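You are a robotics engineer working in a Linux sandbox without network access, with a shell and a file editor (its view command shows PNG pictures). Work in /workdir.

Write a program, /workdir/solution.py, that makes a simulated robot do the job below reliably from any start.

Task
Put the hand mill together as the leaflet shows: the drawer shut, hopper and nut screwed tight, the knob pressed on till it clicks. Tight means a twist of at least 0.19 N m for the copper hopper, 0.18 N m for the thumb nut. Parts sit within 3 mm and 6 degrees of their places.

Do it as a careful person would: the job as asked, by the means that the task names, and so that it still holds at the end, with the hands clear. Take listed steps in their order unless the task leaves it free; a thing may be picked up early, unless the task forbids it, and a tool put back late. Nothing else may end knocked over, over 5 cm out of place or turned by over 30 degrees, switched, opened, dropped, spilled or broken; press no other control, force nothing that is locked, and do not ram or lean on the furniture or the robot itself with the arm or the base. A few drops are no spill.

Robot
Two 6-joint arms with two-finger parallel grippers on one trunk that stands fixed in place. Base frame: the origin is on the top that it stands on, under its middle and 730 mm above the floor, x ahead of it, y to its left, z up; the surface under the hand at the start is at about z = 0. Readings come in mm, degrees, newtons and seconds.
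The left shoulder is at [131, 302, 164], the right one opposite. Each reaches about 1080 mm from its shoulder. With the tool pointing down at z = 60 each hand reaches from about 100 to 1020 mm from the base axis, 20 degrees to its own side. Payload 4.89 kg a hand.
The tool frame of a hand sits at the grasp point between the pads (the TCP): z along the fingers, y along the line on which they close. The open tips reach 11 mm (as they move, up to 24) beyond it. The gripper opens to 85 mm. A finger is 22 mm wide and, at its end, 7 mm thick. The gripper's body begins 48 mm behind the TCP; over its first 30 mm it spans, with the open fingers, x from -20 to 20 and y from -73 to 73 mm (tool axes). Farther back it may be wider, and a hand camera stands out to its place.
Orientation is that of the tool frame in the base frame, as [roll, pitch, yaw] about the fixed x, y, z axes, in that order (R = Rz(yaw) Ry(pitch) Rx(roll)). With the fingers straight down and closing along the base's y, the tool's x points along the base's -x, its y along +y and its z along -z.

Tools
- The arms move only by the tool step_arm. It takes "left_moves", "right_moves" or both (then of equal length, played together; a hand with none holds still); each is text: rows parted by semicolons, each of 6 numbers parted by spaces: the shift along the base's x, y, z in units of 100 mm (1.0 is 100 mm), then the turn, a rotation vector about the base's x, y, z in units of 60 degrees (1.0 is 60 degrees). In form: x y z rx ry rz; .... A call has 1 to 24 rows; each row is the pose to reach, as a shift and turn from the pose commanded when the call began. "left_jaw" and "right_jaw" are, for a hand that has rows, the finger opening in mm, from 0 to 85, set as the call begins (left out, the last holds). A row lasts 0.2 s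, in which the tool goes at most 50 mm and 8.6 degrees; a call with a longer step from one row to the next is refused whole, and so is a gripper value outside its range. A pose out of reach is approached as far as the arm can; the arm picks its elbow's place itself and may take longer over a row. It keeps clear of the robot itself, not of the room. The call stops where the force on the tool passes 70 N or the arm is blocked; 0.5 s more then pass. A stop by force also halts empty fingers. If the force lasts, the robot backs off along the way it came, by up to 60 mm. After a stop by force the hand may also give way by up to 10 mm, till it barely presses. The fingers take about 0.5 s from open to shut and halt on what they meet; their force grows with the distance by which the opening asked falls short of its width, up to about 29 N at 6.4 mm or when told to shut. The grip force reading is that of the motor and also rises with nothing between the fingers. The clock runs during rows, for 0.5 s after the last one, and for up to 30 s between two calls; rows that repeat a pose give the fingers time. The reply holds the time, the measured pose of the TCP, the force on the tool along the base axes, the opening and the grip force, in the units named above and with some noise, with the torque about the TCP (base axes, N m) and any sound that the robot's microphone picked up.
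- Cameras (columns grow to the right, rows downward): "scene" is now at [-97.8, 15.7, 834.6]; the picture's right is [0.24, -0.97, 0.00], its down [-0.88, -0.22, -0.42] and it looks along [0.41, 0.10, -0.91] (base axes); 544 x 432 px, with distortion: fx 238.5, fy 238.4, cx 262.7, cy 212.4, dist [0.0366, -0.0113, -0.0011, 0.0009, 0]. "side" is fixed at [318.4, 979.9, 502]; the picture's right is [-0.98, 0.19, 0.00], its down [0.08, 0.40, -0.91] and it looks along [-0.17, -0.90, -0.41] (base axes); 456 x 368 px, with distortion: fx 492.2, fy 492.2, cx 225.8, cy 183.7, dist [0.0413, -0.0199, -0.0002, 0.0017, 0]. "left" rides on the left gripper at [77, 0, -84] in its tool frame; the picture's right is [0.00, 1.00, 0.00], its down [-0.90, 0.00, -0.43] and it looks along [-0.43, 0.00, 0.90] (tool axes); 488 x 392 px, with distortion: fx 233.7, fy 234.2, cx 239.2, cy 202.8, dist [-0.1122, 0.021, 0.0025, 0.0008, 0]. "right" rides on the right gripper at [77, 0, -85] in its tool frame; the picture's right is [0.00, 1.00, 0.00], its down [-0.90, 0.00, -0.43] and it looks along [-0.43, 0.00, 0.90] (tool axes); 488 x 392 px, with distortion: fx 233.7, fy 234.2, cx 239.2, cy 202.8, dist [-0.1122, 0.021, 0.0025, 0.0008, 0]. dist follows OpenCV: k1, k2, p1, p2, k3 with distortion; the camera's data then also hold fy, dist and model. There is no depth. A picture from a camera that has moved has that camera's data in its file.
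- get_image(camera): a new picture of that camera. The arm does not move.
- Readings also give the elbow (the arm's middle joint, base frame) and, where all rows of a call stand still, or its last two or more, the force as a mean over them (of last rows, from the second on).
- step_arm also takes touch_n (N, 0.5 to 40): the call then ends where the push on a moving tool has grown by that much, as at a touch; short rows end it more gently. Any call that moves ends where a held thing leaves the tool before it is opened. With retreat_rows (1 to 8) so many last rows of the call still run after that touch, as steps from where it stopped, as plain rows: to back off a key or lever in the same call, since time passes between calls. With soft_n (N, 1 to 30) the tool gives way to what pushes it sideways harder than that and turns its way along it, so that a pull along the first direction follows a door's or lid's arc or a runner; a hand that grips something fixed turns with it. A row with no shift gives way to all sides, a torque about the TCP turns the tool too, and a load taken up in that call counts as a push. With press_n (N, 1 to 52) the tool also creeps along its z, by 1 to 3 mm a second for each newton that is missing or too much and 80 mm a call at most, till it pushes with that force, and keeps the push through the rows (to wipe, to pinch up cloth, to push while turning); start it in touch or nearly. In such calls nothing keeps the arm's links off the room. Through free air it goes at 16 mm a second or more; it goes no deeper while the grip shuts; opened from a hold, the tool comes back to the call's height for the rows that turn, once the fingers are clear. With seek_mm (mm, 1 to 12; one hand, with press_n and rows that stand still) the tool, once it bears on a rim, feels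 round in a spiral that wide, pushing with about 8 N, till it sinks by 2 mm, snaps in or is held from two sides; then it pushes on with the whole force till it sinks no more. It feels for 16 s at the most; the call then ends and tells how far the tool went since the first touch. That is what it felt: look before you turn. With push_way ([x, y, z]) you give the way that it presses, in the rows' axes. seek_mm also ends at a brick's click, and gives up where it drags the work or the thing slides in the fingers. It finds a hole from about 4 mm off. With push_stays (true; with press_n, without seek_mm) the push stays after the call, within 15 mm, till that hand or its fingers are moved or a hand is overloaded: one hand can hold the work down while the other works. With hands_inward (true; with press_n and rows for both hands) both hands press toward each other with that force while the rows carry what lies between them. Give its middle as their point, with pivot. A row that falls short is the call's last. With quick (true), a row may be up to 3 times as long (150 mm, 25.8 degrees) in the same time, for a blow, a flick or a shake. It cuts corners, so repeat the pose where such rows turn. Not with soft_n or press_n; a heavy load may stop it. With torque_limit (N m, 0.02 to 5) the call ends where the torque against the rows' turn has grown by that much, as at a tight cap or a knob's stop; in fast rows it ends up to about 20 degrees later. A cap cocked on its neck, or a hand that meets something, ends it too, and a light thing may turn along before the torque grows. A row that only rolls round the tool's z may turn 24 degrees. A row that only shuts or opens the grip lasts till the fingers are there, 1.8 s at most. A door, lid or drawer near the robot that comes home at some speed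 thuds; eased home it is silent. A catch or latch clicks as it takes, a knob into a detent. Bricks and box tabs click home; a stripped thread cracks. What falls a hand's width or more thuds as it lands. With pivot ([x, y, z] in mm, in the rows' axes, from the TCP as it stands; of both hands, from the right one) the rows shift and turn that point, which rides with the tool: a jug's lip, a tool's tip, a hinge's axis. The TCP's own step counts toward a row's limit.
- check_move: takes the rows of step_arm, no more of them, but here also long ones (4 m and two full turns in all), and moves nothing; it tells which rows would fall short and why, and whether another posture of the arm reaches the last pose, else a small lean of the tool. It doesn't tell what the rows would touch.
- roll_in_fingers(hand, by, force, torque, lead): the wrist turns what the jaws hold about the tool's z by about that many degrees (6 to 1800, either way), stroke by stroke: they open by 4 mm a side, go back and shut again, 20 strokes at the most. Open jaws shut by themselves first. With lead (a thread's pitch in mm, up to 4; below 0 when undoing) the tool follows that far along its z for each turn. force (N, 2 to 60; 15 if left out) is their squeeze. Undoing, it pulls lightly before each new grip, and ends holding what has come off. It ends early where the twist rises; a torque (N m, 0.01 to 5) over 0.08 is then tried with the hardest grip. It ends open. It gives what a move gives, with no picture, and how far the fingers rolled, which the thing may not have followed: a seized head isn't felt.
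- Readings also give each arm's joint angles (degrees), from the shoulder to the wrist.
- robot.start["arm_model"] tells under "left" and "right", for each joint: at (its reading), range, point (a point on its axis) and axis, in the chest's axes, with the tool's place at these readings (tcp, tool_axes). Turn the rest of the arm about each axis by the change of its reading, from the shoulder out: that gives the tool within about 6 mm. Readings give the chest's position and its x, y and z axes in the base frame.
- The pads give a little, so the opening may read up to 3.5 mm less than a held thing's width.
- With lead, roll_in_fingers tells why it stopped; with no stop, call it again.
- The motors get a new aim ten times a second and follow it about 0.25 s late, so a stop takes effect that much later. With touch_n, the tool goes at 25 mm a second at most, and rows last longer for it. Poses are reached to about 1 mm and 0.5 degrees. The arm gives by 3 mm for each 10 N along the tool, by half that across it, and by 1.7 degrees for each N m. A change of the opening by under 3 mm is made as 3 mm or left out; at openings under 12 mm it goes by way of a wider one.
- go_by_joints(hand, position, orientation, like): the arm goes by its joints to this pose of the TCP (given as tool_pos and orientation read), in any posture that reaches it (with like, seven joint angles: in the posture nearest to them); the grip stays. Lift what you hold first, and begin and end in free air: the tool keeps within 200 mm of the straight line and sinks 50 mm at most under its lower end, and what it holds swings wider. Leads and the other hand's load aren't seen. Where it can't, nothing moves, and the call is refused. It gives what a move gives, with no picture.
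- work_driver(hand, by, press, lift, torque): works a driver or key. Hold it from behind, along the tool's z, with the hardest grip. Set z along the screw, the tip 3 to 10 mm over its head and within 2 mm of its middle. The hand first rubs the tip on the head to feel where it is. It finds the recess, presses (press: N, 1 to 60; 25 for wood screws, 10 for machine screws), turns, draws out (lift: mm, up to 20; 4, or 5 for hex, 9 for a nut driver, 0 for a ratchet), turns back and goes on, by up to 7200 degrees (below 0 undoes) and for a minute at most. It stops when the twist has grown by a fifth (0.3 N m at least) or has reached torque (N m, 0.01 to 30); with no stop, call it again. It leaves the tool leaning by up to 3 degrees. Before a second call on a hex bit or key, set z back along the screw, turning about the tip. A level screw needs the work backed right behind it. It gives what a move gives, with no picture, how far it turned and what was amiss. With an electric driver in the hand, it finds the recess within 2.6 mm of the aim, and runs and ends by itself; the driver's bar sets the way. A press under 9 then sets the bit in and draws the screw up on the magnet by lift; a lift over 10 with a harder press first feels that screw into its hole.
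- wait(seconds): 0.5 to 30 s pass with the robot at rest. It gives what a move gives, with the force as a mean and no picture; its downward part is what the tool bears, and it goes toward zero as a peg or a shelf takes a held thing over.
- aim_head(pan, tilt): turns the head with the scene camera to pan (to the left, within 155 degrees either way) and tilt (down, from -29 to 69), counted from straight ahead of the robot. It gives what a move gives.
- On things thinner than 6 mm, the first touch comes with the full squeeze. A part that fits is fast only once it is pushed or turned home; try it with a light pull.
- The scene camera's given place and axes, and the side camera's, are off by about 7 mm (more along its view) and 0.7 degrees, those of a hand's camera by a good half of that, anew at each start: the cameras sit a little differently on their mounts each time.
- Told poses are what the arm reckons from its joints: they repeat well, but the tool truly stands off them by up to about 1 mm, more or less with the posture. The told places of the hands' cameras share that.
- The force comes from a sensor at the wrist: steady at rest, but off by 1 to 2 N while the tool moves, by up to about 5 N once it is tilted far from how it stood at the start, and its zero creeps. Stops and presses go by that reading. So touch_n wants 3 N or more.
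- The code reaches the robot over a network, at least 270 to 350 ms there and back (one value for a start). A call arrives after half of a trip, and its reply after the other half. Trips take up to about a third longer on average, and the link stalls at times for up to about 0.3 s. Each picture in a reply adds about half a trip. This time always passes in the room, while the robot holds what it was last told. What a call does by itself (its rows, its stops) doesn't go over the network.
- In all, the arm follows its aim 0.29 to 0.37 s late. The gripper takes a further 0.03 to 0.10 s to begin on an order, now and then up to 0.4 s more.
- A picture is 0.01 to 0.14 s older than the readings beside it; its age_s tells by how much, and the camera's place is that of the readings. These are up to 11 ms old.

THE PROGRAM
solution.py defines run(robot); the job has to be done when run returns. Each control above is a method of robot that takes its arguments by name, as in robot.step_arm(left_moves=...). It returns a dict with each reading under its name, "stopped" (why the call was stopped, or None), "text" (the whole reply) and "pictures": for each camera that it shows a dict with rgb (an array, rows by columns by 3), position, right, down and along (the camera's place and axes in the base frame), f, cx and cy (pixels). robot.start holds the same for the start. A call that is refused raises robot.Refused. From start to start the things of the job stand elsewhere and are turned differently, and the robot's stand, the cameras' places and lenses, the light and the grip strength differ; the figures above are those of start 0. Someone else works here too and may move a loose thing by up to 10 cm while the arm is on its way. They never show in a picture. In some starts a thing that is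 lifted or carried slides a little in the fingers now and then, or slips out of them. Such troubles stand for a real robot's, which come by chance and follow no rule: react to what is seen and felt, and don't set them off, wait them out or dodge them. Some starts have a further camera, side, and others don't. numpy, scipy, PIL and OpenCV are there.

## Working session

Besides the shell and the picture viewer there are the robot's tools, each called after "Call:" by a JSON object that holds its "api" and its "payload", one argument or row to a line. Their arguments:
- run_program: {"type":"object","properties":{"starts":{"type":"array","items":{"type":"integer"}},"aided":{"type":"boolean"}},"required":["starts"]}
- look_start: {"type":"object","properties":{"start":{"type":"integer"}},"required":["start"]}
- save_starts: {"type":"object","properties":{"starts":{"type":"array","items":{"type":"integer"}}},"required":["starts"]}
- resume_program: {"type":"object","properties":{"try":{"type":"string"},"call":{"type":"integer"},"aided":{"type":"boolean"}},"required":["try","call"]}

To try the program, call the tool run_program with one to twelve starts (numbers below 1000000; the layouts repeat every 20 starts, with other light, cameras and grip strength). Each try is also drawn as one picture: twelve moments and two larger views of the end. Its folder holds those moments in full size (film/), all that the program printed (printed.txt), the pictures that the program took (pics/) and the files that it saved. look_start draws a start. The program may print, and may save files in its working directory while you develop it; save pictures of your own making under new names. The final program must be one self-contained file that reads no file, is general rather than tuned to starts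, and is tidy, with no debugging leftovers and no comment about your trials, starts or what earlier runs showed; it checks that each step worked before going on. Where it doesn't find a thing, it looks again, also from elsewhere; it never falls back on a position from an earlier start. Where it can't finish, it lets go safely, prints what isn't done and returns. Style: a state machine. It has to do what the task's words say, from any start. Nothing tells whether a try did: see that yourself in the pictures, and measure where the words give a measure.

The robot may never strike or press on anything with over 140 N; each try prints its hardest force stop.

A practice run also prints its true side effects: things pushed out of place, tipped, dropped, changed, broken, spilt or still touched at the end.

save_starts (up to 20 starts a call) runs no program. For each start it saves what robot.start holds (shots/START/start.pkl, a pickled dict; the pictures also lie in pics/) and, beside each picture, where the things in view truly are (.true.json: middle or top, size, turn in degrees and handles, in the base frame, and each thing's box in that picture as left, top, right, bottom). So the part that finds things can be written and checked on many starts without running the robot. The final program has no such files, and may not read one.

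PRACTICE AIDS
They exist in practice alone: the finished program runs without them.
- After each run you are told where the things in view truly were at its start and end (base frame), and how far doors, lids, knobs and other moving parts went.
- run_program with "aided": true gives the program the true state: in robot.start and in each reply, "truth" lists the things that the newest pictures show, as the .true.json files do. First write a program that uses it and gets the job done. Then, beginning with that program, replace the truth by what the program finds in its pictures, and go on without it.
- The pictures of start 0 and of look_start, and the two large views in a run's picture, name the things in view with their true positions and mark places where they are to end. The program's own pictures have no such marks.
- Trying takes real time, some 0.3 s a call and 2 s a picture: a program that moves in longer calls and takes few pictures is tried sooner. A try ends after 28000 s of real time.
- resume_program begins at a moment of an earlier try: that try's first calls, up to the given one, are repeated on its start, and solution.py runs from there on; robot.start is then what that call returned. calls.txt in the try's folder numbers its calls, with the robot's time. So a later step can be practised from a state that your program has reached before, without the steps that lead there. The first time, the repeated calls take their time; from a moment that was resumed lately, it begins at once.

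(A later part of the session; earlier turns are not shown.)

```bash
cd /workdir; cat src/50_motion*; cat src/25_parts*
```

```text
# ======================================================================================
# Motion: the arms, the room that they have, and the paths that they take.
# ======================================================================================

JOINT_WEIGHTS = np.array([1, 1, 0.8, 0.5, 0.5, 0.3])
OUT_OF_REACH = 'out of reach'


class Hitch(Exception):
    """A step did not go as planned."""


@dataclass
class Load:
    """A part in a hand, with its pose in the tool frame and its width between the pads."""
    part: Part
    hold: np.ndarray
    width: float


class Arm:
    """An arm with its hand: readings, the camera's mount, the load, and moves along given poses."""

    def __init__(self, rig, name, side):
        self.rig, self.name, self.side = rig, name, side
        start = rig.robot.start
        chest = frame(start['chest position'], start['chest axes'][2], start['chest axes'][0])
        self.linkage = Linkage(start['arm_model'][name], chest, side)
        self.mount = np.eye(4)
        self.load = None
        self.home = shift(420, -350 * side, 420) @ turn(180 * Y)
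        self.waiting = self.linkage.posture(self.home)   # where it is counted on to be while the other arm works

    def reading(self, key):
        return np.array(self.rig.readings[f'{self.name}_{key}'], float)

    @property
    def pose(self):
        T = shift(self.reading('tool_pos'))
        T[:3, :3] = Rotation.from_euler('xyz', self.reading('orientation'), degrees=True).as_matrix()
        return T

    @property
    def posture(self):
        return self.reading('joint angles')[[0, 1, 3, 4, 5, 6]]

    @property
    def gap(self):
        return float(np.clip(self.reading('finger_gap'), 0, 85))

    def rows(self, poses):
        here = self.pose
        return ';'.join(' '.join(f'{v:.5f}' for v in np.r_[(place_of(T) - place_of(here)) / 100,
                                                          turn_vector(T @ inverse(here)) / 60]) for T in poses)

    def follow(self, poses, jaw=None, **options):
        """Go through poses that lie a row apart; returns why the arm stopped early, or None."""
        if jaw is not None:
            options[f'{self.name}_jaw'] = float(np.clip(jaw, 0, 85))
        for first in range(0, len(poses), 20):
            rows = {f'{self.name}_moves': self.rows(poses[first:first + 20])}
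            reply = self.rig.call('step_arm', **rows, **options)
            if self.load and ('left the tool' in reply['text'] or self.gap < self.load.width - 6):
                name, self.load = self.load.part.name, None
                raise Hitch(f'the {name} slipped out of the fingers')
            if reply['stopped'] or OUT_OF_REACH in reply['text']:
                return reply['stopped'] or OUT_OF_REACH
        return None

    def line(self, T, pace=25.0, **options):
        """Go straight to a pose, by about `pace` mm a row."""
        here = self.pose
        count = max(norm(place_of(T) - place_of(here)) / pace, norm(turn_vector(T @ inverse(here))) / 6, 1)
        count = int(np.ceil(count))
        return self.follow([blend(here, T, (k + 1) / count) for k in range(count)], **options)

    def stay(self, rows=3, **options):
        return self.follow([self.pose] * rows, **options)

    def settle(self, T):
        """Go straight to a pose and take out what the arm misses it by."""
        for _ in range(3):
            stop = self.line(T, 10)
            if stop or norm(place_of(T) - place_of(self.pose)) < 0.25:
                break
        return stop

    def strain(self, T):
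        """How awkward a pose is for this arm; None if it is out of reach."""
        posture = self.linkage.posture(T)
        if posture is None:
            return None
        _, _, elbow, _, bend, roll = posture
        return ((roll / 110) ** 2 + ((bend - 90) / 35) ** 2 + max(elbow - 140, 35 - elbow, 0) / 8
                + max(T[1, 3] * self.side + 50, 0) / 80)

    @contextlib.contextmanager
    def stationed(self, T):
        """Count on this arm for a while to wait at a pose."""
        usual, self.waiting = self.waiting, self.linkage.posture(T)
        try:
            yield
        finally:
            self.waiting = usual

    def look(self):
        picture = self.rig.call('get_image', camera=self.name)['pictures'][self.name]
        return View(picture, self.pose, self.mount, self.screens())

    def screens(self):
        """What of the robot can stand in this hand's sight."""
        found = []
        for arm in self.rig.arms:
            links = arm.linkage
            far = links.owner < (5 if arm is self else 8)
            found += [(gripper(round(arm.gap)), arm.pose),
                      (Balls(links.balls(arm.posture)[0][0, far], links.radii[far] + 5), np.eye(4))]
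        return found


class Rig:
    """The robot, and what is known to stand around it."""

    MARGIN = 10.0   # between the arms and things

    def __init__(self, robot):
        self.robot, self.readings, self.reply = robot, dict(robot.start), robot.start
        self.arms = [Arm(self, 'left', -1), Arm(self, 'right', 1)]
        self.things = {'pole': (POLE, np.eye(4))}
        self.things.update({f'{arm.name} foot': (FOOT, shift(arm.linkage.base * (1, 1, 0))) for arm in self.arms})
        self.bounds = np.array([(-1000.0, -600.0, 0.0), (650.0, 600.0, 1100.0)])
        self.chance = np.random.default_rng(0)
        self.heard = []

    def call(self, control, **arguments):
        try:
            self.reply = getattr(self.robot, control)(**arguments)
        except self.robot.Refused as refusal:
            raise Hitch(f'{control} was refused: {refusal}')
        self.readings.update(self.reply)
        self.heard += [line for line in self.reply['text'].splitlines() if line.startswith('heard')]
        return self.reply

    @contextlib.contextmanager
    def supposing(self, **changes):
        """Reckon for a while with things placed otherwise; None leaves a thing out."""
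        real = self.things
        self.things = {name: placed for name, placed in {**real, **changes}.items() if placed}
        try:
            yield
        finally:
            self.things = real

    def other(self, arm):
        return self.arms[arm is self.arms[0]]

    def nearer_first(self, place):
        return sorted(self.arms, key=lambda arm: place[1] * arm.side)

    def employ(self, arm):
        """Have the other arm wait where it is counted on to be."""
        other = self.other(arm)
        if abs(other.posture - other.waiting).max() > 5:
            self.travel(other, other.linkage.poses(other.waiting)[0])

    def arm_room(self, arm, postures, partner=None, whole=True, load=None):
        """For each posture, by how much the arm stays outside all margins.

        `partner` is the other arm's posture. Unless `whole`, hand and load are left to closer checks.
        """
        links, other, load = arm.linkage, self.other(arm), load or arm.load
        balls, poses = links.balls(postures)
        others = other.linkage.balls(other.posture if partner is None else partner)[0]
        room = np.minimum(links.own_room(balls), links.mutual_room(balls, others, whole))
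        moving = (links.owner >= 2) & ((links.owner < 8) | whole)
        balls, radii = balls[:, moving], links.radii[moving]
        if whole and load:
            hull = load.part.model.hull
            points = carry(load.hold, hull[::len(hull) // 40 + 1])
            balls, radii = np.hstack([balls, carry_all(poses, points)]), np.r_[radii, np.full(len(points), 4.0)]
        gaps = np.minimum(balls - self.bounds[0], self.bounds[1] - balls).min(-1)
        for model, T in self.things.values():
            gaps = np.minimum(gaps, model.gap_within(carry(inverse(T), balls), 100))
        return np.minimum(room, (gaps - radii).min(1) - self.MARGIN)

    def route(self, arm, goal, caution=0.0):
        """Postures from the present one to the goal, between which the joints can move evenly."""
        links, ends = arm.linkage, np.array([arm.posture, goal])
        rooms = np.minimum(self.arm_room(arm, ends), caution) - 2

        def advance(a, b):
            """The last free posture on the way from a to b. Only near the ends may it have as little room as they."""
            line = between(a, b, 1.0)
            least = [np.interp(np.linalg.norm((line - end) * JOINT_WEIGHTS, axis=1), (4, 20), (room, caution - 2))
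                     for end, room in zip(ends, rooms)]
            free = self.arm_room(arm, line) >= np.minimum(*least)
            free &= (abs(line[:, 4] - 90) < 72) & (line[:, 2] > 12)
            return b if free.all() else line[max(free.argmin() - 3, 0)]

        def grow(tree, aim):
            """Trees are lists of branches, each of which runs from the root to a tip."""
            branch = min(tree, key=lambda branch: norm((branch[-1] - aim) * JOINT_WEIGHTS))
            tree.append(branch + [advance(branch[-1], aim)])
            return tree[-1]

        if rooms[1] < -4:
            return None
        raised = [links.posture(shift(0, 0, up) @ T) for up in (60, 130, 220) for T in links.poses(ends)]
        aims = [goal] + [q for q in raised if q is not None]
        trees = [[[end]] for end in ends]
        for attempt in range(400):
            aim = aims[attempt] if attempt < len(aims) else np.clip(
                aims[self.chance.integers(len(aims))] + self.chance.normal(size=6) * 16 / JOINT_WEIGHTS,
                links.limits[:, 0] + 5, links.limits[:, 1] - 5)
            side = attempt // 2 % 2 if attempt >= len(aims) else max(attempt - 1, 0) % 2
            first = grow(trees[side], aim)
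            second = grow(trees[1 - side], first[-1])
            if second[-1] is first[-1]:
                path = first + second[-2::-1]
                return shortened(path[::-1] if side else path, lambda a, b: advance(a, b) is b)
        return None

    def gets_to(self, arm, T, jaw=None):
        """Take the hand through free air to a pose; returns False if there is no way.

        Where the robot shies from itself, the hand goes back a little, and a way with wider margins is tried.
        """
        goal = arm.linkage.posture(T)
        for caution in () if goal is None else (0, 15, 35):
            path = self.route(arm, goal, caution)
            if path is None:
                break
            poses = [arm.pose] + paced(arm.linkage, path, 30 if arm.load else 38) + [T]
            stop = arm.follow(poses[1:], jaw)
            if stop is None:
                return True
            reached = np.argmin([apart(pose, arm.pose)[0] + 5 * apart(pose, arm.pose)[1] for pose in poses])
            for pose in poses[max(reached - 2, 0):reached + 1][::-1]:
                arm.line(pose)
            if stop != OUT_OF_REACH:
                raise Hitch(f'the {arm.name} arm was stopped on its way: {stop}')
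        return False

    def travel(self, arm, T, jaw=None):
        if not self.gets_to(arm, T, jaw):
            raise Hitch(f'the {arm.name} arm finds no way')


def paced(linkage, path, pace):
    """The hand's poses along a path of postures, a row apart."""
    poses = linkage.poses(np.vstack([between(a, b, 0.2) for a, b in zip(path, path[1:])]))
    turns = Rotation.from_matrix(poses[1:, :3, :3] @ poses[:-1, :3, :3].transpose(0, 2, 1)).magnitude()
    steps = np.maximum(np.linalg.norm(np.diff(poses[:, :3, 3], axis=0), axis=1) / pace, np.degrees(turns) / 6.5)
    return list(poses[np.searchsorted(np.cumsum(steps), np.linspace(0, steps.sum(), int(steps.sum()) + 2)[1:-1])])


def between(a, b, step):
    return np.linspace(a, b, int(abs((b - a) * JOINT_WEIGHTS).max() / step) + 2)


def shortened(path, joins):
    """Cut the corners of a path wherever `joins` allows the direct way."""
    for _ in range(2):
        points = [q for a, b in zip(path, path[1:]) for q in np.linspace(a, b, 5)[:-1]] + [path[-1]]
        path, at = [points[0]], 0
        while at < len(points) - 1:
            at = next((k for k in range(len(points) - 1, at + 1, -1) if joins(points[at], points[k])), at + 1)
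            path.append(points[at])
        path.reverse()
    return path
# ======================================================================================
# The things on the table. A part's frame has its origin under its axis, and z up as in the mill.
# ======================================================================================

BOARD_TOP = 12.0
BOARD = Model(Box(BLUE, (-130, 130), (-310, 310), (0, BOARD_TOP)))
LEAFLET = Model(Box(PAPER, (0, 2), (-210, 210), (0, 297), shift(0, 0, 6) @ turn(30 * Y)))   # origin: under its foot
EASEL = Model(Box(PAPER, (0, 120), (-210, 210), (-8, 299), shift(0, 0, 6) @ turn(30 * Y)))   # with what props it up

SOCKET = np.array([66.0, -30.0, 12.0])
STAND = Model(Box(BLACK, (-79, 79), (-99, 69), (0, 12)), Box(WALNUT, (-49.4, 49.4), (-49.6, 51.3), (46.3, 61.7)),
              Box(WALNUT, (-47.7, -29.3), (-49.8, 49.8), (12, 46.3)),
              Box(WALNUT, (29.3, 47.7), (-49.8, 49.8), (12, 46.3)),
              Box(WALNUT, (-29.3, 29.3), (45, 49.8), (12, 46.3)),
              tube(BLACK, 16.5, 31.8, 61.7, 68), tube(BRASS, 23, 26, 68, 75.5),
              tube(BLACK, 7.75, 11.4, 0, 21, shift(SOCKET)))
DRAWER = Model(Box(BEECH, (-27.9, -25), (-36, 53.9), (0, 32)), Box(BEECH, (25, 27.9), (-36, 53.9), (0, 32)),
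               Box(BEECH, (-25, 25), (51.2, 53.9), (0, 32)), Box(BEECH, (-25, 25), (-36, 51.2), (0, 3)),
               Box(BEECH, (-30.6, 30.6), (-41.6, -36), (0, 34.7)),
               Lathe(BRASS, [(0, 0), (4, 0), (4, 5.7), (8.2, 5.7), (8.2, 19), (0, 19)], shift(0, -41.6, 19) @ turn(90 * X)))
SPINDLE = Model(Lathe(STEEL, [(0, 0), (15.8, 0), (15.8, 5), (6.1, 26.5), (6.1, 80.5), (4.1, 80.5), (4.1, 98),
                              (2.9, 98), (2.9, 110), (0, 110)]))
RING = Model(tube(CERAMIC, 16.9, 22.45, 0, 23.4))
HOPPER = Model(tube(COPPER, 26.4, 28.85, 0, 59.4))
LID = Model(Lathe(WALNUT, [(6.5, 0), (25.8, 0), (25.8, 6), (28.6, 6), (28.6, 17.7), (6.5, 17.7)]))
COLLAR = Model(tube(BRASS, 5.2, 15.7, 0, 9.8))
CRANK_PIN = np.array([78.0, 0.0, 9.0])
CRANK = Model(Box(RED, (-10.9, 10.9), (-10.9, 10.9), (0, 9)), Box(BLACK, (-3.6, 3.6), (-3.6, 3.6), (-0.05, 9.05)),
              Box(RED, (10.9, 86.6), (-6.9, 6.9), (1, 8.5)), rod(STEEL, 2.6, -0.5, 12, shift(CRANK_PIN)))
NUT = Model(Lathe(BRASS, [(0, 11), (3.3, 11), (3.3, 0), (12.9, 0), (12.9, 11.8), (10.9, 14.4), (6, 16.3), (0, 17)]))
KNOB = Model(Lathe(BEECH, [(0, 13), (3.3, 13), (3.3, 0), (10.8, 0), (10.8, 13), (13.6, 16.7), (14, 26.7), (7, 31.2),
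                           (0, 32)]))
BRUSH = Model(rod(BEECH, 6.8, 0, 49.7), rod(STEEL, 6.9, 49.7, 57.8),
              Lathe(BRISTLE, [(0, 57.8), (6.85, 57.8), (9.1, 74.8), (0, 74.8)]))


@dataclass(frozen=True, eq=False)
class Hold:
    """A line on which the pads can meet a part. In the frame `at` it runs along z, and the pads close along y."""
    width: float
    span: tuple      # where the line begins and ends
    heights: tuple   # the points on it to take the part by, best first
    at: np.ndarray = field(default_factory=lambda: np.eye(4))


@dataclass(frozen=True, eq=False)
class Part:
    name: str
    model: Model
    seat: tuple          # where it belongs, in the stand's frame
    entry: tuple         # from the seat to where it is let go, to the mouth of its fit, and to free air
    holds: tuple         # the first is for setting it in; the others only serve to shift it
    rests: tuple         # the turns in which it can lie on a flat top: upright, a quarter turn from that, others
    round: bool = True
    blind: bool = False  # only a blind hole tells its underside from its top

    @property
    def width(self):
        return self.holds[0].width


def about_y(*angles):
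    return tuple(Y * angle for angle in angles)


def above(*heights):
    return tuple(Z * height for height in heights)


# In the order of the leaflet.
PARTS = {part.name: part for part in (
    Part('drawer', DRAWER, (0, -13.9, 12), tuple(np.array([(0, -41, 0.8), (0, -98, 0.8), (0, -98, 20)])),
         (Hold(56, (0, 32), (18,), shift(0, -20, 0) @ turn(90 * Z)),
          Hold(32, (-28, 28), (20, -20), frame((0, 0, 16), X, Y))),
         (Y * 0, X * -90, Y * 90, Y * -90, Y * 180), round=False),
    Part('spindle', SPINDLE, (0, 0, 62), above(0, 16, 26), (Hold(12.2, (28, 80), (62, 50)),), about_y(0, 97)),
    Part('ring', RING, (0, 0, 68), above(0, 11, 114), (Hold(45, (0, 24), (18, 13)),), about_y(0, 90)),
    Part('hopper', HOPPER, (0, 0, 68), above(6, 11, 114), (Hold(58, (0, 60), (52, 40)),), about_y(0, 90)),
    Part('lid', LID, (0, 0, 122), above(0, 52, 62), (Hold(57.6, (6, 17.8), (13,)),), about_y(0, 90, 180)),
    Part('collar', COLLAR, (0, 0, 142), above(0, 32, 42), (Hold(31.8, (0, 9.5), (5.5,)),), about_y(0, 90)),
    Part('crank', CRANK, (0, 0, 151.5), above(0, 23, 33),
         (Hold(22, (0, 9), (5.5,)), Hold(13.8, (1, 8.5), (5.5,), shift(33, 0, 0)),
          Hold(5.2, (1.5, 12), (6,), shift(CRANK_PIN) @ turn(90 * Z)),
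          Hold(9, (-11, 11), (3, -3), frame((0, 0, 4.5), Y, X))),
         (Y * 0, Y * -90, X * 90, X * -90, Y * 187.7), round=False),
    Part('nut', NUT, (0, 0, 160.5), above(6, 14, 30), (Hold(26, (0, 13), (7,)),), about_y(0, 90, 180), blind=True),
    Part('knob', KNOB, (CRANK_PIN[0], 0, 160.5), above(0, 15, 32), (Hold(28, (17, 27), (22,)),), about_y(0, 81, 180)),
    Part('brush', BRUSH, tuple(SOCKET), above(0, 24, 34), (Hold(13.8, (0, 57), (44, 36)),), about_y(0, 88)))}
```

```bash
cd /workdir; cat dev/spy.py dev/st.py dev/why.py dev/lg.sh; cat dev/dry.py | head -80
```

```text
# ---- development wrapper (not part of the final program) ----
import pickle as _pk, time as _tm, traceback as _tb, os as _os
NAMES={'drawer':'spice drawer','spindle':'cone spindle','ring':'grinding ring','hopper':'copper hopper','lid':'hopper lid','collar':'setting collar','crank':'mill crank','nut':'thumb nut','knob':'crank knob','brush':'mill brush','stand':'hand mill stand'}
_G=globals()
_print=print
def print(*a):
    with open('log.txt','a') as f: _print(*a,file=f)
    if str(a[0]).startswith(('Hitch','Not done','Traceback','END','The ')): _print(str(a[0])[-400:])
class Spy:
    def __init__(s,robot):
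        s.robot,s.Refused,s.start=robot,robot.Refused,robot.start; s.n=0; s.t=0; s.truth={}; s.views=0; s.saved=set(); s.take(robot.start); s.dir=_os.getcwd()
    def take(s,o):
        s.t=o.get('time_s',s.t)
        for t in o.get('truth') or []: s.truth[t['name']]=dict(t,n=s.n)
    def __getattr__(s,name):
        f=getattr(s.robot,name)
        def g(**k):
            s.n+=1; o=f(**k); s.take(o)
            extra=[l for l in o['text'].splitlines() if l.startswith('heard') or 'left the tool' in l or 'reach' in l]
            if name=='roll_in_fingers' or 'seek_mm' in k: extra=[l for l in o['text'].splitlines() if not l.startswith(('left_','right_','time','chest','head'))]
            for h in ('left','right'):
                if k.get(h+'_jaw')==0: extra.append('gap %s grip %s'%(o[h+'_finger_gap'],o[h+'_grip_force']))
            if o['stopped'] or extra:
                h=k.get('hand') or ('left' if 'left_moves' in k else 'right')
                print(f"      #{s.n} {name} {h} {({a:b for a,b in k.items() if 'moves' not in a and a!='hand'})} at {o[h+'_tool_pos']} F {o[h+'_force']}: {str(o['stopped'])[:70]} | {' / '.join(extra)[:300]}")
            return o
        return g
SPY=None
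def _r(v,d=1): return np.round(np.array(v,float),d).tolist()
def terr(name,T,model=None):
    t=SPY and SPY.truth.get(NAMES.get(name))
    if not t: return ''
    model=model or (STAND if name=='stand' else PARTS[name].model)
    s=f" err {_r(carry(T,model.middle)-t['centre'])} tilt {angle_between(T[:3,2],Z):.0f}/{t.get('tilt',0)}"
    if name in('stand','drawer','crank'): s+=f" yaw {wrapped(bearing(T[:3,0])-t['yaw']):.1f}"
    return s+(f" (old {SPY.n-t['n']})" if SPY.n!=t['n'] else '')
class _P(_pk.Pickler):
    def persistent_id(s,o):
        if o is SPY: return ('r',)
        if isinstance(o,Part): return ('p',o.name)
        if isinstance(o,State): return ('s',o.name)
        if isinstance(o,View):
            if o.key not in SPY.saved and o.key[0]==SPY.dir:
                SPY.saved.add(o.key); _P(open(f'view_{o.key[1]}.pkl','wb')).dump((o.picture,o.arm,o.screens))
            return ('v',o.key)
        if isinstance(o,Model) and hasattr(o,'gapw'): return ('h',o.gapw)
        if isinstance(o,(type,Model)):
            for k,v in _G.items():
                if v is o: return ('g',k)
class _U(_pk.Unpickler):
    def persistent_load(s,p):
        if p[0]=='r': return SPY
        if p[0]=='p': return PARTS[p[1]]
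        if p[0]=='s': return State[p[1]]
        if p[0]=='h': return gripper(p[1])
        if p[0]=='g': return _G[p[1]]
        if p[1] not in _VIEWS:
            picture,arm,screens=_U(open(f'{p[1][0]}/view_{p[1][1]}.pkl','rb')).load()
            v=_VIEWS[p[1]]=View(picture,screens[0 if arm=='left' else 2][1],None,screens); v.key,v.arm,v.picture=p[1],arm,picture
        return _VIEWS[p[1]]
_VIEWS={}
def load_state(path):
    job=_U(open(path,'rb')).load()
    for a,f in zip(job.rig.arms,Rig(SPY).arms): a.linkage.margins=f.linkage.margins
    job.rig.things.update({k:v for k,v in Rig(SPY).things.items() if 'foot' in k})
    for v in _VIEWS.values(): v.mount=job.rig.arms[v.arm=='right'].mount
    return job
def load_view(job,folder,n):
    v=_U(open('/dev/null','rb')).persistent_load(('v',(folder,n))); v.mount=job.rig.arms[v.arm=='right'].mount; return v
_gripper=gripper
def gripper(gap):
    m=_gripper(gap); m.gapw=gap; return m
def wrap(cls,name,after=None,before=None):
    f=getattr(cls,name)
    def g(s,*a,**k):
        if before: before(s,*a,**k)
        r=f(s,*a,**k)
        if after: after(r,s,*a,**k)
        return r
    setattr(cls,name,g)
def _looked(v,arm):
    p=arm.rig.reply['pictures'][arm.name]; v.picture={k:p[k] for k in p}; v.arm=arm.name; v.key=(SPY.dir,SPY.n); _P(open('/dev/null','wb')).dump(v)
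_judged=judged; LAST=[]
def judged(model,T,views,*a,**k):
    r=_judged(model,T,views,*a,**k); LAST.append(r.score); return r
def sc():
    s=' sc '+' '.join('%.2f'%v for v in LAST[-3:]); LAST.clear(); return s
def _lean(T): return round(angle_between(T[:3,2],-Z)*(1 if T[2,0]>0 else -1))
def install():
    wrap(Arm,'look',_looked)
    wrap(Bench,'note',lambda r,s,part,T,views=(),seated=False: print(f"    #{SPY.n} note {part.name} {_r(carry(T,part.model.middle))}{' seated off %.1f'%s.off_seat(part)[0] if seated else ''}{terr(part.name,T) if views else ''}{sc() if views else ''}"))
    wrap(Bench,'refit',lambda r,s,part,v: print(f"    #{SPY.n} refit {part.name} {r}{terr(part.name,s.pose(part.name)) if r else ''}{sc()}"))
    wrap(Bench,'refit_load',lambda r,s,arm,v: print(f"    #{SPY.n} load {arm.load.part.name} moved {_r(apart(arm.load.hold,s._h,arm.load.part.model.middle))}{terr(arm.load.part.name,arm.pose@arm.load.hold)}{sc()}"),lambda s,arm,v: setattr(s,'_h',arm.load.hold))
    wrap(Bench,'refit_load',None,lambda s,arm,v: _P(open(f'load_{SPY.n}.pkl','wb')).dump((arm.load,arm.pose,arm.gap,SPY.truth.get(NAMES[arm.load.part.name]))))
    wrap(Bench,'refit_mill',lambda r,s,arm,v: print(f"    #{SPY.n} mill {arm.name} {r} {_r(place_of(s.pose('stand'))[:2])} {bearing(s.pose('stand')[:3,0]):.1f}{terr('stand',s.pose('stand'))}{sc()}"))
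    wrap(Bench,'calibrate',lambda r,s,arm,v: print(f"    #{SPY.n} calib {arm.name} {_r(place_of(arm.mount))} {_r(turn_vector(arm.mount))}{terr('stand',s.pose('stand'))}{sc()}"))
    wrap(Bench,'find_board_and_stand',lambda r,s: print(f"    #{SPY.n} board {_r(place_of(s.pose('board')))}{terr('stand',s.pose('stand'))}",_r(LAST,2)))
    wrap(Bench,'find_leaflets',lambda r,s,v: print(f"    leaflets",[k for k in s.rig.things if 'leaf' in k],_r(LAST[-6:],2)))
    wrap(Bench,'sight_in_mill',lambda r,s,part,v: r or print(f"    #{SPY.n} NOT in mill {part.name}{sc()}"))
    wrap(Search,'find',lambda r,s,parts: print('    search',{p.name:round(float(x.score),2) for p,x in r.items()}))
    wrap(Planner,'next_move',lambda r,s,*a: print('    plan',r and (r.load.part.name,r.arm.name,'lean',_lean(r.pose),'open',r.opening,'aside' if r.aside else '')))
    wrap(Hands,'bring',lambda r,s,arm,g: print('    bring spin',r.spin,'lean',_lean(arm.pose),'gap',arm.gap))
    wrap(Hands,'feel',lambda r,s,*a,**k: print(f'    #{SPY.n} feel short {r:.1f}'))
    wrap(Hands,'take',lambda r,s,t: print(f'    #{SPY.n} take {r} gap {t.arm.gap}'))
    for st in State:
        if st not in (State.END,):
            def before(s,st=st):
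                if st is State.CHOOSE: _P(open(f'state_{SPY.n}.pkl','wb')).dump(s)
                else: print(f"[{st.name} {s.steps[0][1] if s.steps else ''}] #{SPY.n} t {SPY.t:.0f} cpu {_tm.process_time():.0f}")
                if STOP(s): raise SystemExit
            wrap(Job,st.name.lower(),None,before)
RESUME=None
STOP=lambda job: False
def run(robot):
    global SPY
    SPY=Spy(robot); install()
    if RESUME:
        job=load_state(RESUME); job.rig.readings.update(robot.start); SPY.n=int(RESUME.split('_')[-1][:-4]); job.tries=0
    else: job=Job(SPY)
    try: job.run()
    except SystemExit: pass
    except Exception: print(_tb.format_exc()); _P(open(f'state_crash.pkl','wb')).dump(job)
    print(f'END #{SPY.n} t {SPY.t:.0f} cpu {_tm.process_time():.0f}')
# offline access to pickled states:  from st import *; job=state(run,n)
from fake import *
exec(compile(open('/workdir/dev/spy.py').read(),'spy','exec'))
def folder(run): return glob.glob(f"/workdir/runs/{run:03d}_*")[0] if isinstance(run,int) else "/workdir/runs/0"+run.replace("/","_start")
def state(run,n):
    global SPY
    SPY=Spy(Fake(9)); job=load_state(f'{folder(run)}/state_{n}.pkl'); SPY.robot.own=job.rig; return job
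def view(job,run,n): return load_view(job,folder(run),n)
print=_print
from dry import *
from st import *
import collections
def why(job,name,step=15):
    rig,b,pl=job.rig,job.bench,job.planner; part=PARTS[name]; P=b.pose(name); pl.near={name}
    print(name,place_of(P),'tilt %.0f'%angle_between(P[:3,2],Z))
    for arm in rig.arms:
        C=collections.Counter(); best=[]; L=arm.linkage
        for g in [g for h in part.holds for g in grips(part,h)][::3]:
            for spin in range(0,360 if part.round else 1,step):
                T=P@turn(Z*spin)@g.pose
                if not np.isfinite(slant_cost(T[None],1)[0]): continue
                q=L.posture(T)
                if q is None: C['noik']+=1; continue
                H=gripper(round(g.width+14))
                if carry(T,H.hull)[:,2].min()<1.2: C['table']+=1; continue
                bad=[n for n in rig.things if not pl.fits(H,T,1.2,2.5,among=[n])]
                if bad: C['hand:'+bad[0]]+=1; continue
                O=rig.other(arm); room=rig.arm_room(arm,q,O.waiting,False)[0]
                if room<0:
                    B=L.balls(q)[0]; own=L.own_room(B)[0]; mu=L.mutual_room(B,O.linkage.balls(O.waiting)[0],False)[0]
                    C['own' if own<0 else 'mutual' if mu<0 else 'room']+=1; best.append((round(room),round(own),round(mu),lean(T))); continue
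                t=pl.taking(arm,Load(part,inverse(g.pose),g.width),P@turn(Z*spin),2.5)
                C['ok' if t else 'wayout']+=1
        print(' ',arm.name,dict(C),sorted(best)[::-1][:4])
if __name__=='__main__':
    job=scene('start14'); job.bench.note(PARTS['drawer'],job.bench.seat(PARTS['drawer']),seated=True); why(job,'spindle')
#!/bin/bash
# lg.sh RUN START FROM TO : log lines between two call numbers
f=$(ls /workdir/runs/$(printf %03d $1)_start$2/log.txt)
awk -v a=$3 -v b=$4 '{ if (match($0,/#[0-9]+/)) n=substr($0,RSTART+1,RLENGTH-1)+0; if (n>=a && n<=b) print }' $f | grep -v "jaw': 0.0.*: None" | sed 's/stopped in row \([0-9]*\) ([a-z]* hand): the force on the tool changed by as[a-z ]*/touch r\1/; s/np.float64//g' | cut -c1-${5:-170}
from fake import *
SC={}
for f in sorted(glob.glob('/workdir/dev/scenes*.pkl')): SC.update(pickle.load(open(f,'rb')))
def scene(s):
    job=Job(Fake(9)); rig,b=job.rig,job.bench; d=SC[s]
    for a in rig.arms: put(a,a.home)
    rig.things.update(board=(BOARD,d['board']),stand=(STAND,d['stand']))
    for k,T in enumerate(d['leaflets']): rig.things[f'leaflet {k}']=(EASEL,T)
    x,y,_=place_of(d['board']); rig.bounds[:,1],rig.bounds[1,0]=(y-640,y+690),x+365
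    b.map_ground()
    for n,p in PARTS.items(): b.note(p,d[n])
    return job
def lean(T): return round(angle_between(T[:3,2],-Z)*(1 if T[2,0]>0 else -1))
def dry(s):
    job=scene(s); rig,b,pl,h=job.rig,job.bench,job.planner,job.hands; row=[]
    def begin(plan,gap,*parts):
        st=plan(None); row.append('[%s]'%(st and st.arm.name[0])); raise Hitch('x')
    h.begin=begin
    def attempt(f,*a):
        try: f(*a)
        except Hitch: pass
    for n,p in PARTS.items():
        t0=time.time(); fav=pl.direction_to_hold() if n=='crank' else None
        if n=='crank': row.append('dir %s'%(fav and round(wrapped(fav+bearing(b.pose('stand')[:3,0])))))
        for k in range(5):
            tk=pl.next_move(p,fav)
            if tk is None: row.append(n+' FAILED'); b.note(p,b.seat(p),seated=True); break
            q=tk.load.part; b.forget(q)
            goal,clear=pl.placing(tk.arm,tk.load,tk.aside or pl.seat_goals(q,fav))
            b.note(q,goal.path[0] if tk.aside else b.seat(q,goal.spin),seated=not tk.aside)
            row.append('%s%s %s %d>%d'%(q.name[:3],'(aside)' if tk.aside else '',tk.arm.name[0],lean(tk.pose),lean(goal.path[0]@inverse(tk.load.hold))))
            if not tk.aside: break
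        if n=='drawer': b.note(p,b.entry(p)[0],seated=True); attempt(h.push_drawer,8); b.note(p,b.seat(p),seated=True)
        if n=='hopper': attempt(h.screw,p,16,2,.26)
        if n=='nut':
            attempt(h.tighten_nut,.25); attempt(h.turn_crank,0); b.note(PARTS['crank'],b.seat(PARTS['crank']),seated=True)
        if n=='knob': attempt(h.press_knob)
        if time.time()-t0>6: row[-1]+=' t%.0f'%(time.time()-t0)
    print(s,'|'.join(row),flush=True)
if __name__=='__main__':
    t0=time.time(); print({n:[len(grips(p,h)) for h in p.holds] for n,p in PARTS.items()},'t%.0f'%(time.time()-t0))
    for s in sys.argv[1:] or SC: dry(s)
```

```bash
cd /workdir; grep -n "did not close" -B14 runs/046_start13/log.txt | cut -c1-220 | head -60; grep -n "did not close" -B6 runs/046_start18/log.txt | cut -c1-220 | head -30
```

```text
143-    bring spin 149.9286606962351 lean 10 gap 22.0
144-      #274 step_arm right {'touch_n': 4} at [316.4, -46.7, 197.8] F [0.6, -0.9, 2.0]: stopped in row 14 (right hand): the force on the tool changed by as mu | 
145-    #274 feel short 7.2
146-      #278 step_arm right {'touch_n': 4} at [315.3, -45.9, 189.8] F [0.8, 0.1, 2.1]: stopped in row 4 (right hand): the force on the tool changed by as muc | 
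147-    #278 feel short -0.8
148-    #280 note crank [334.0, -16.4, 173.9] seated off 0.2
149-[CHECK crank] #282 t 657 cpu 52
150-    #283 mill right True [315.0, -49.5] -90.0 err [0.0, 0.5, -0.2] tilt 0/0 yaw 0.0 sc 0.74
151-    #283 note crank [331.8, -15.4, 173.6] seated off 0.1 err [-0.2, -0.4, 2.6] tilt 1/8 yaw -0.4 sc 0.43 0.44 0.44
152-Done: put the crank in
153-[TAKE nut] #283 t 657 cpu 53
154-    plan ('brush', 'right', 'lean', 0, 'open', 35.8, 'aside')
155-    #285 refit brush True err [-0.1, -0.2, -1.6] tilt 0/0 sc 0.76
156-      #290 step_arm right {'right_jaw': 0.0} at [240.5, -317.9, 67.6] F [0.6, -0.5, 1.4]: None | gap 16.7 grip 42.8
157:Hitch: the fingers did not close on the brush
158-[RECOVER nut] #291 t 675 cpu 56
159-[FIND nut] #292 t 677 cpu 56
160-    search {'nut': 0.61}
161-    #296 note nut [156.2, -372.2, 8.1] err [0.2, -0.2, -0.9] tilt 0/0 sc 0.65 0.63
162-[TAKE nut] #296 t 685 cpu 57
163-    plan ('brush', 'right', 'lean', 0, 'open', 35.8, 'aside')
164-    #299 refit brush True err [-0.1, -0.2, -1.6] tilt 0/0 sc 0.74
165-      #304 step_arm right {'right_jaw': 0.0} at [240.0, -317.9, 68.7] F [0.7, -0.9, 0.8]: None | gap 17.3 grip 42.2
166:Hitch: the fingers did not close on the brush
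167-[RECOVER nut] #305 t 706 cpu 59
168-[FIND nut] #306 t 708 cpu 59
169-    search {'nut': 0.6}
170-    #310 note nut [155.5, -372.2, 8.1] err [-0.5, -0.2, -0.9] tilt 0/0 sc 0.62 0.62
171-[TAKE nut] #310 t 716 cpu 59
172-    plan ('brush', 'right', 'lean', 0, 'open', 35.8, 'aside')
173-    #312 refit brush True err [-0.3, 0.2, -1.6] tilt 0/0 sc 0.74
174-      #317 step_arm right {'right_jaw': 0.0} at [239.7, -318.3, 67.5] F [-0.4, -1.4, 1.5]: None | gap 16.7 grip 42.4
175:Hitch: the fingers did not close on the brush
176-[RECOVER nut] #318 t 733 cpu 61
177-[FIND nut] #319 t 735 cpu 61
178-    search {'nut': 0.48}
179-    #324 note nut [157.4, -372.8, 8.1] err [1.4, -0.8, -0.9] tilt 0/0 sc 0.55 0.51
180-[TAKE nut] #324 t 745 cpu 62
181-    plan ('brush', 'right', 'lean', 0, 'open', 35.8, 'aside')
182-    #327 refit brush True err [-0.2, -0.3, -1.6] tilt 0/0 sc 0.77
183-      #332 step_arm right {'right_jaw': 0.0} at [240.3, -319.0, 72.6] F [-0.5, -1.4, 1.8]: None | gap 18.4 grip 42.4
184:Hitch: the fingers did not close on the brush
185-[RECOVER nut] #333 t 768 cpu 65
186-[FIND nut] #334 t 770 cpu 65
187-    search {'nut': 0.59}
188-    #338 note nut [155.9, -371.7, 8.1] err [-0.1, 0.3, -0.9] tilt 0/0 sc 0.64 0.61
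189-[TAKE nut] #338 t 777 cpu 66
190-    plan ('brush', 'right', 'lean', 0, 'open', 35.8, 'aside')
191-    #340 refit brush True err [-0.1, -0.1, -1.6] tilt 0/0 sc 0.76
192-      #343 step_arm right {'right_jaw': 0.0} at [240.0, -318.2, 68.1] F [0.0, -1.0, 1.8]: None | gap 16.7 grip 42.8
193:Hitch: the fingers did not close on the brush
194-[RECOVER nut] #344 t 793 cpu 68
195-[FIND nut] #345 t 795 cpu 68
196-    search {'nut': 0.64}
197-    #349 note nut [156.2, -372.1, 8.1] err [0.2, -0.1, -0.9] tilt 0/0 sc 0.69 0.66
198-[TAKE nut] #349 t 803 cpu 68
199-    plan ('brush', 'right', 'lean', 0, 'open', 35.8, 'aside')
200-    #352 refit brush True err [-0.1, -0.1, -1.6] tilt 0/0 sc 0.74
201-      #357 step_arm right {'right_jaw': 0.0} at [240.5, -318.1, 71.2] F [0.3, -1.4, 2.9]: None | gap 18.1 grip 42.4
202:Hitch: the fingers did not close on the brush
173-    search {'nut': 0.55}
174-    #309 note nut [161.1, -338.4, 13.4] err [2.1, -0.4, -0.6] tilt 3/38 sc 0.67 0.49
175-[TAKE nut] #309 t 770 cpu 71
176-    plan ('brush', 'right', 'lean', 10, 'open', 35.8, 'aside')
177-    #311 refit brush True err [-0.2, -0.3, -1.6] tilt 0/0 sc 0.69
178-      #316 step_arm right {'right_jaw': 0.0} at [239.2, -369.8, 73.4] F [0.3, 0.9, 0.1]: None | gap 18.5 grip 22.1
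179:Hitch: the fingers did not close on the brush
--
198-    search {'nut': 0.47}
199-    #354 note nut [160.7, -338.6, 11.9] err [1.7, -0.6, -2.1] tilt 6/38 sc 0.30 0.55 0.53
200-[TAKE nut] #354 t 905 cpu 96
201-    plan ('brush', 'right', 'lean', 10, 'open', 35.8, 'aside')
202-    #357 refit brush True err [-0.1, -0.3, -1.6] tilt 0/0 sc 0.67
203-      #362 step_arm right {'right_jaw': 0.0} at [246.0, -364.2, 72.1] F [0.9, 0.5, 0.3]: None | gap 18.5 grip 22.8
204:Hitch: the fingers did not close on the brush
--
218-    #391 feel short -0.1
219-    #391 note knob [379.7, -359.1, 27.5]
220-[TAKE nut] #393 t 1000 cpu 108
221-    plan ('brush', 'right', 'lean', 10, 'open', 35.8, 'aside')
222-    #396 refit brush True err [0.0, -0.5, -1.6] tilt 0/0 sc 0.63
223-      #401 step_arm right {'right_jaw': 0.0} at [241.7, -366.2, 71.8] F [0.4, 0.4, 0.3]: None | gap 18.5 grip 22.8
224:Hitch: the fingers did not close on the brush
```

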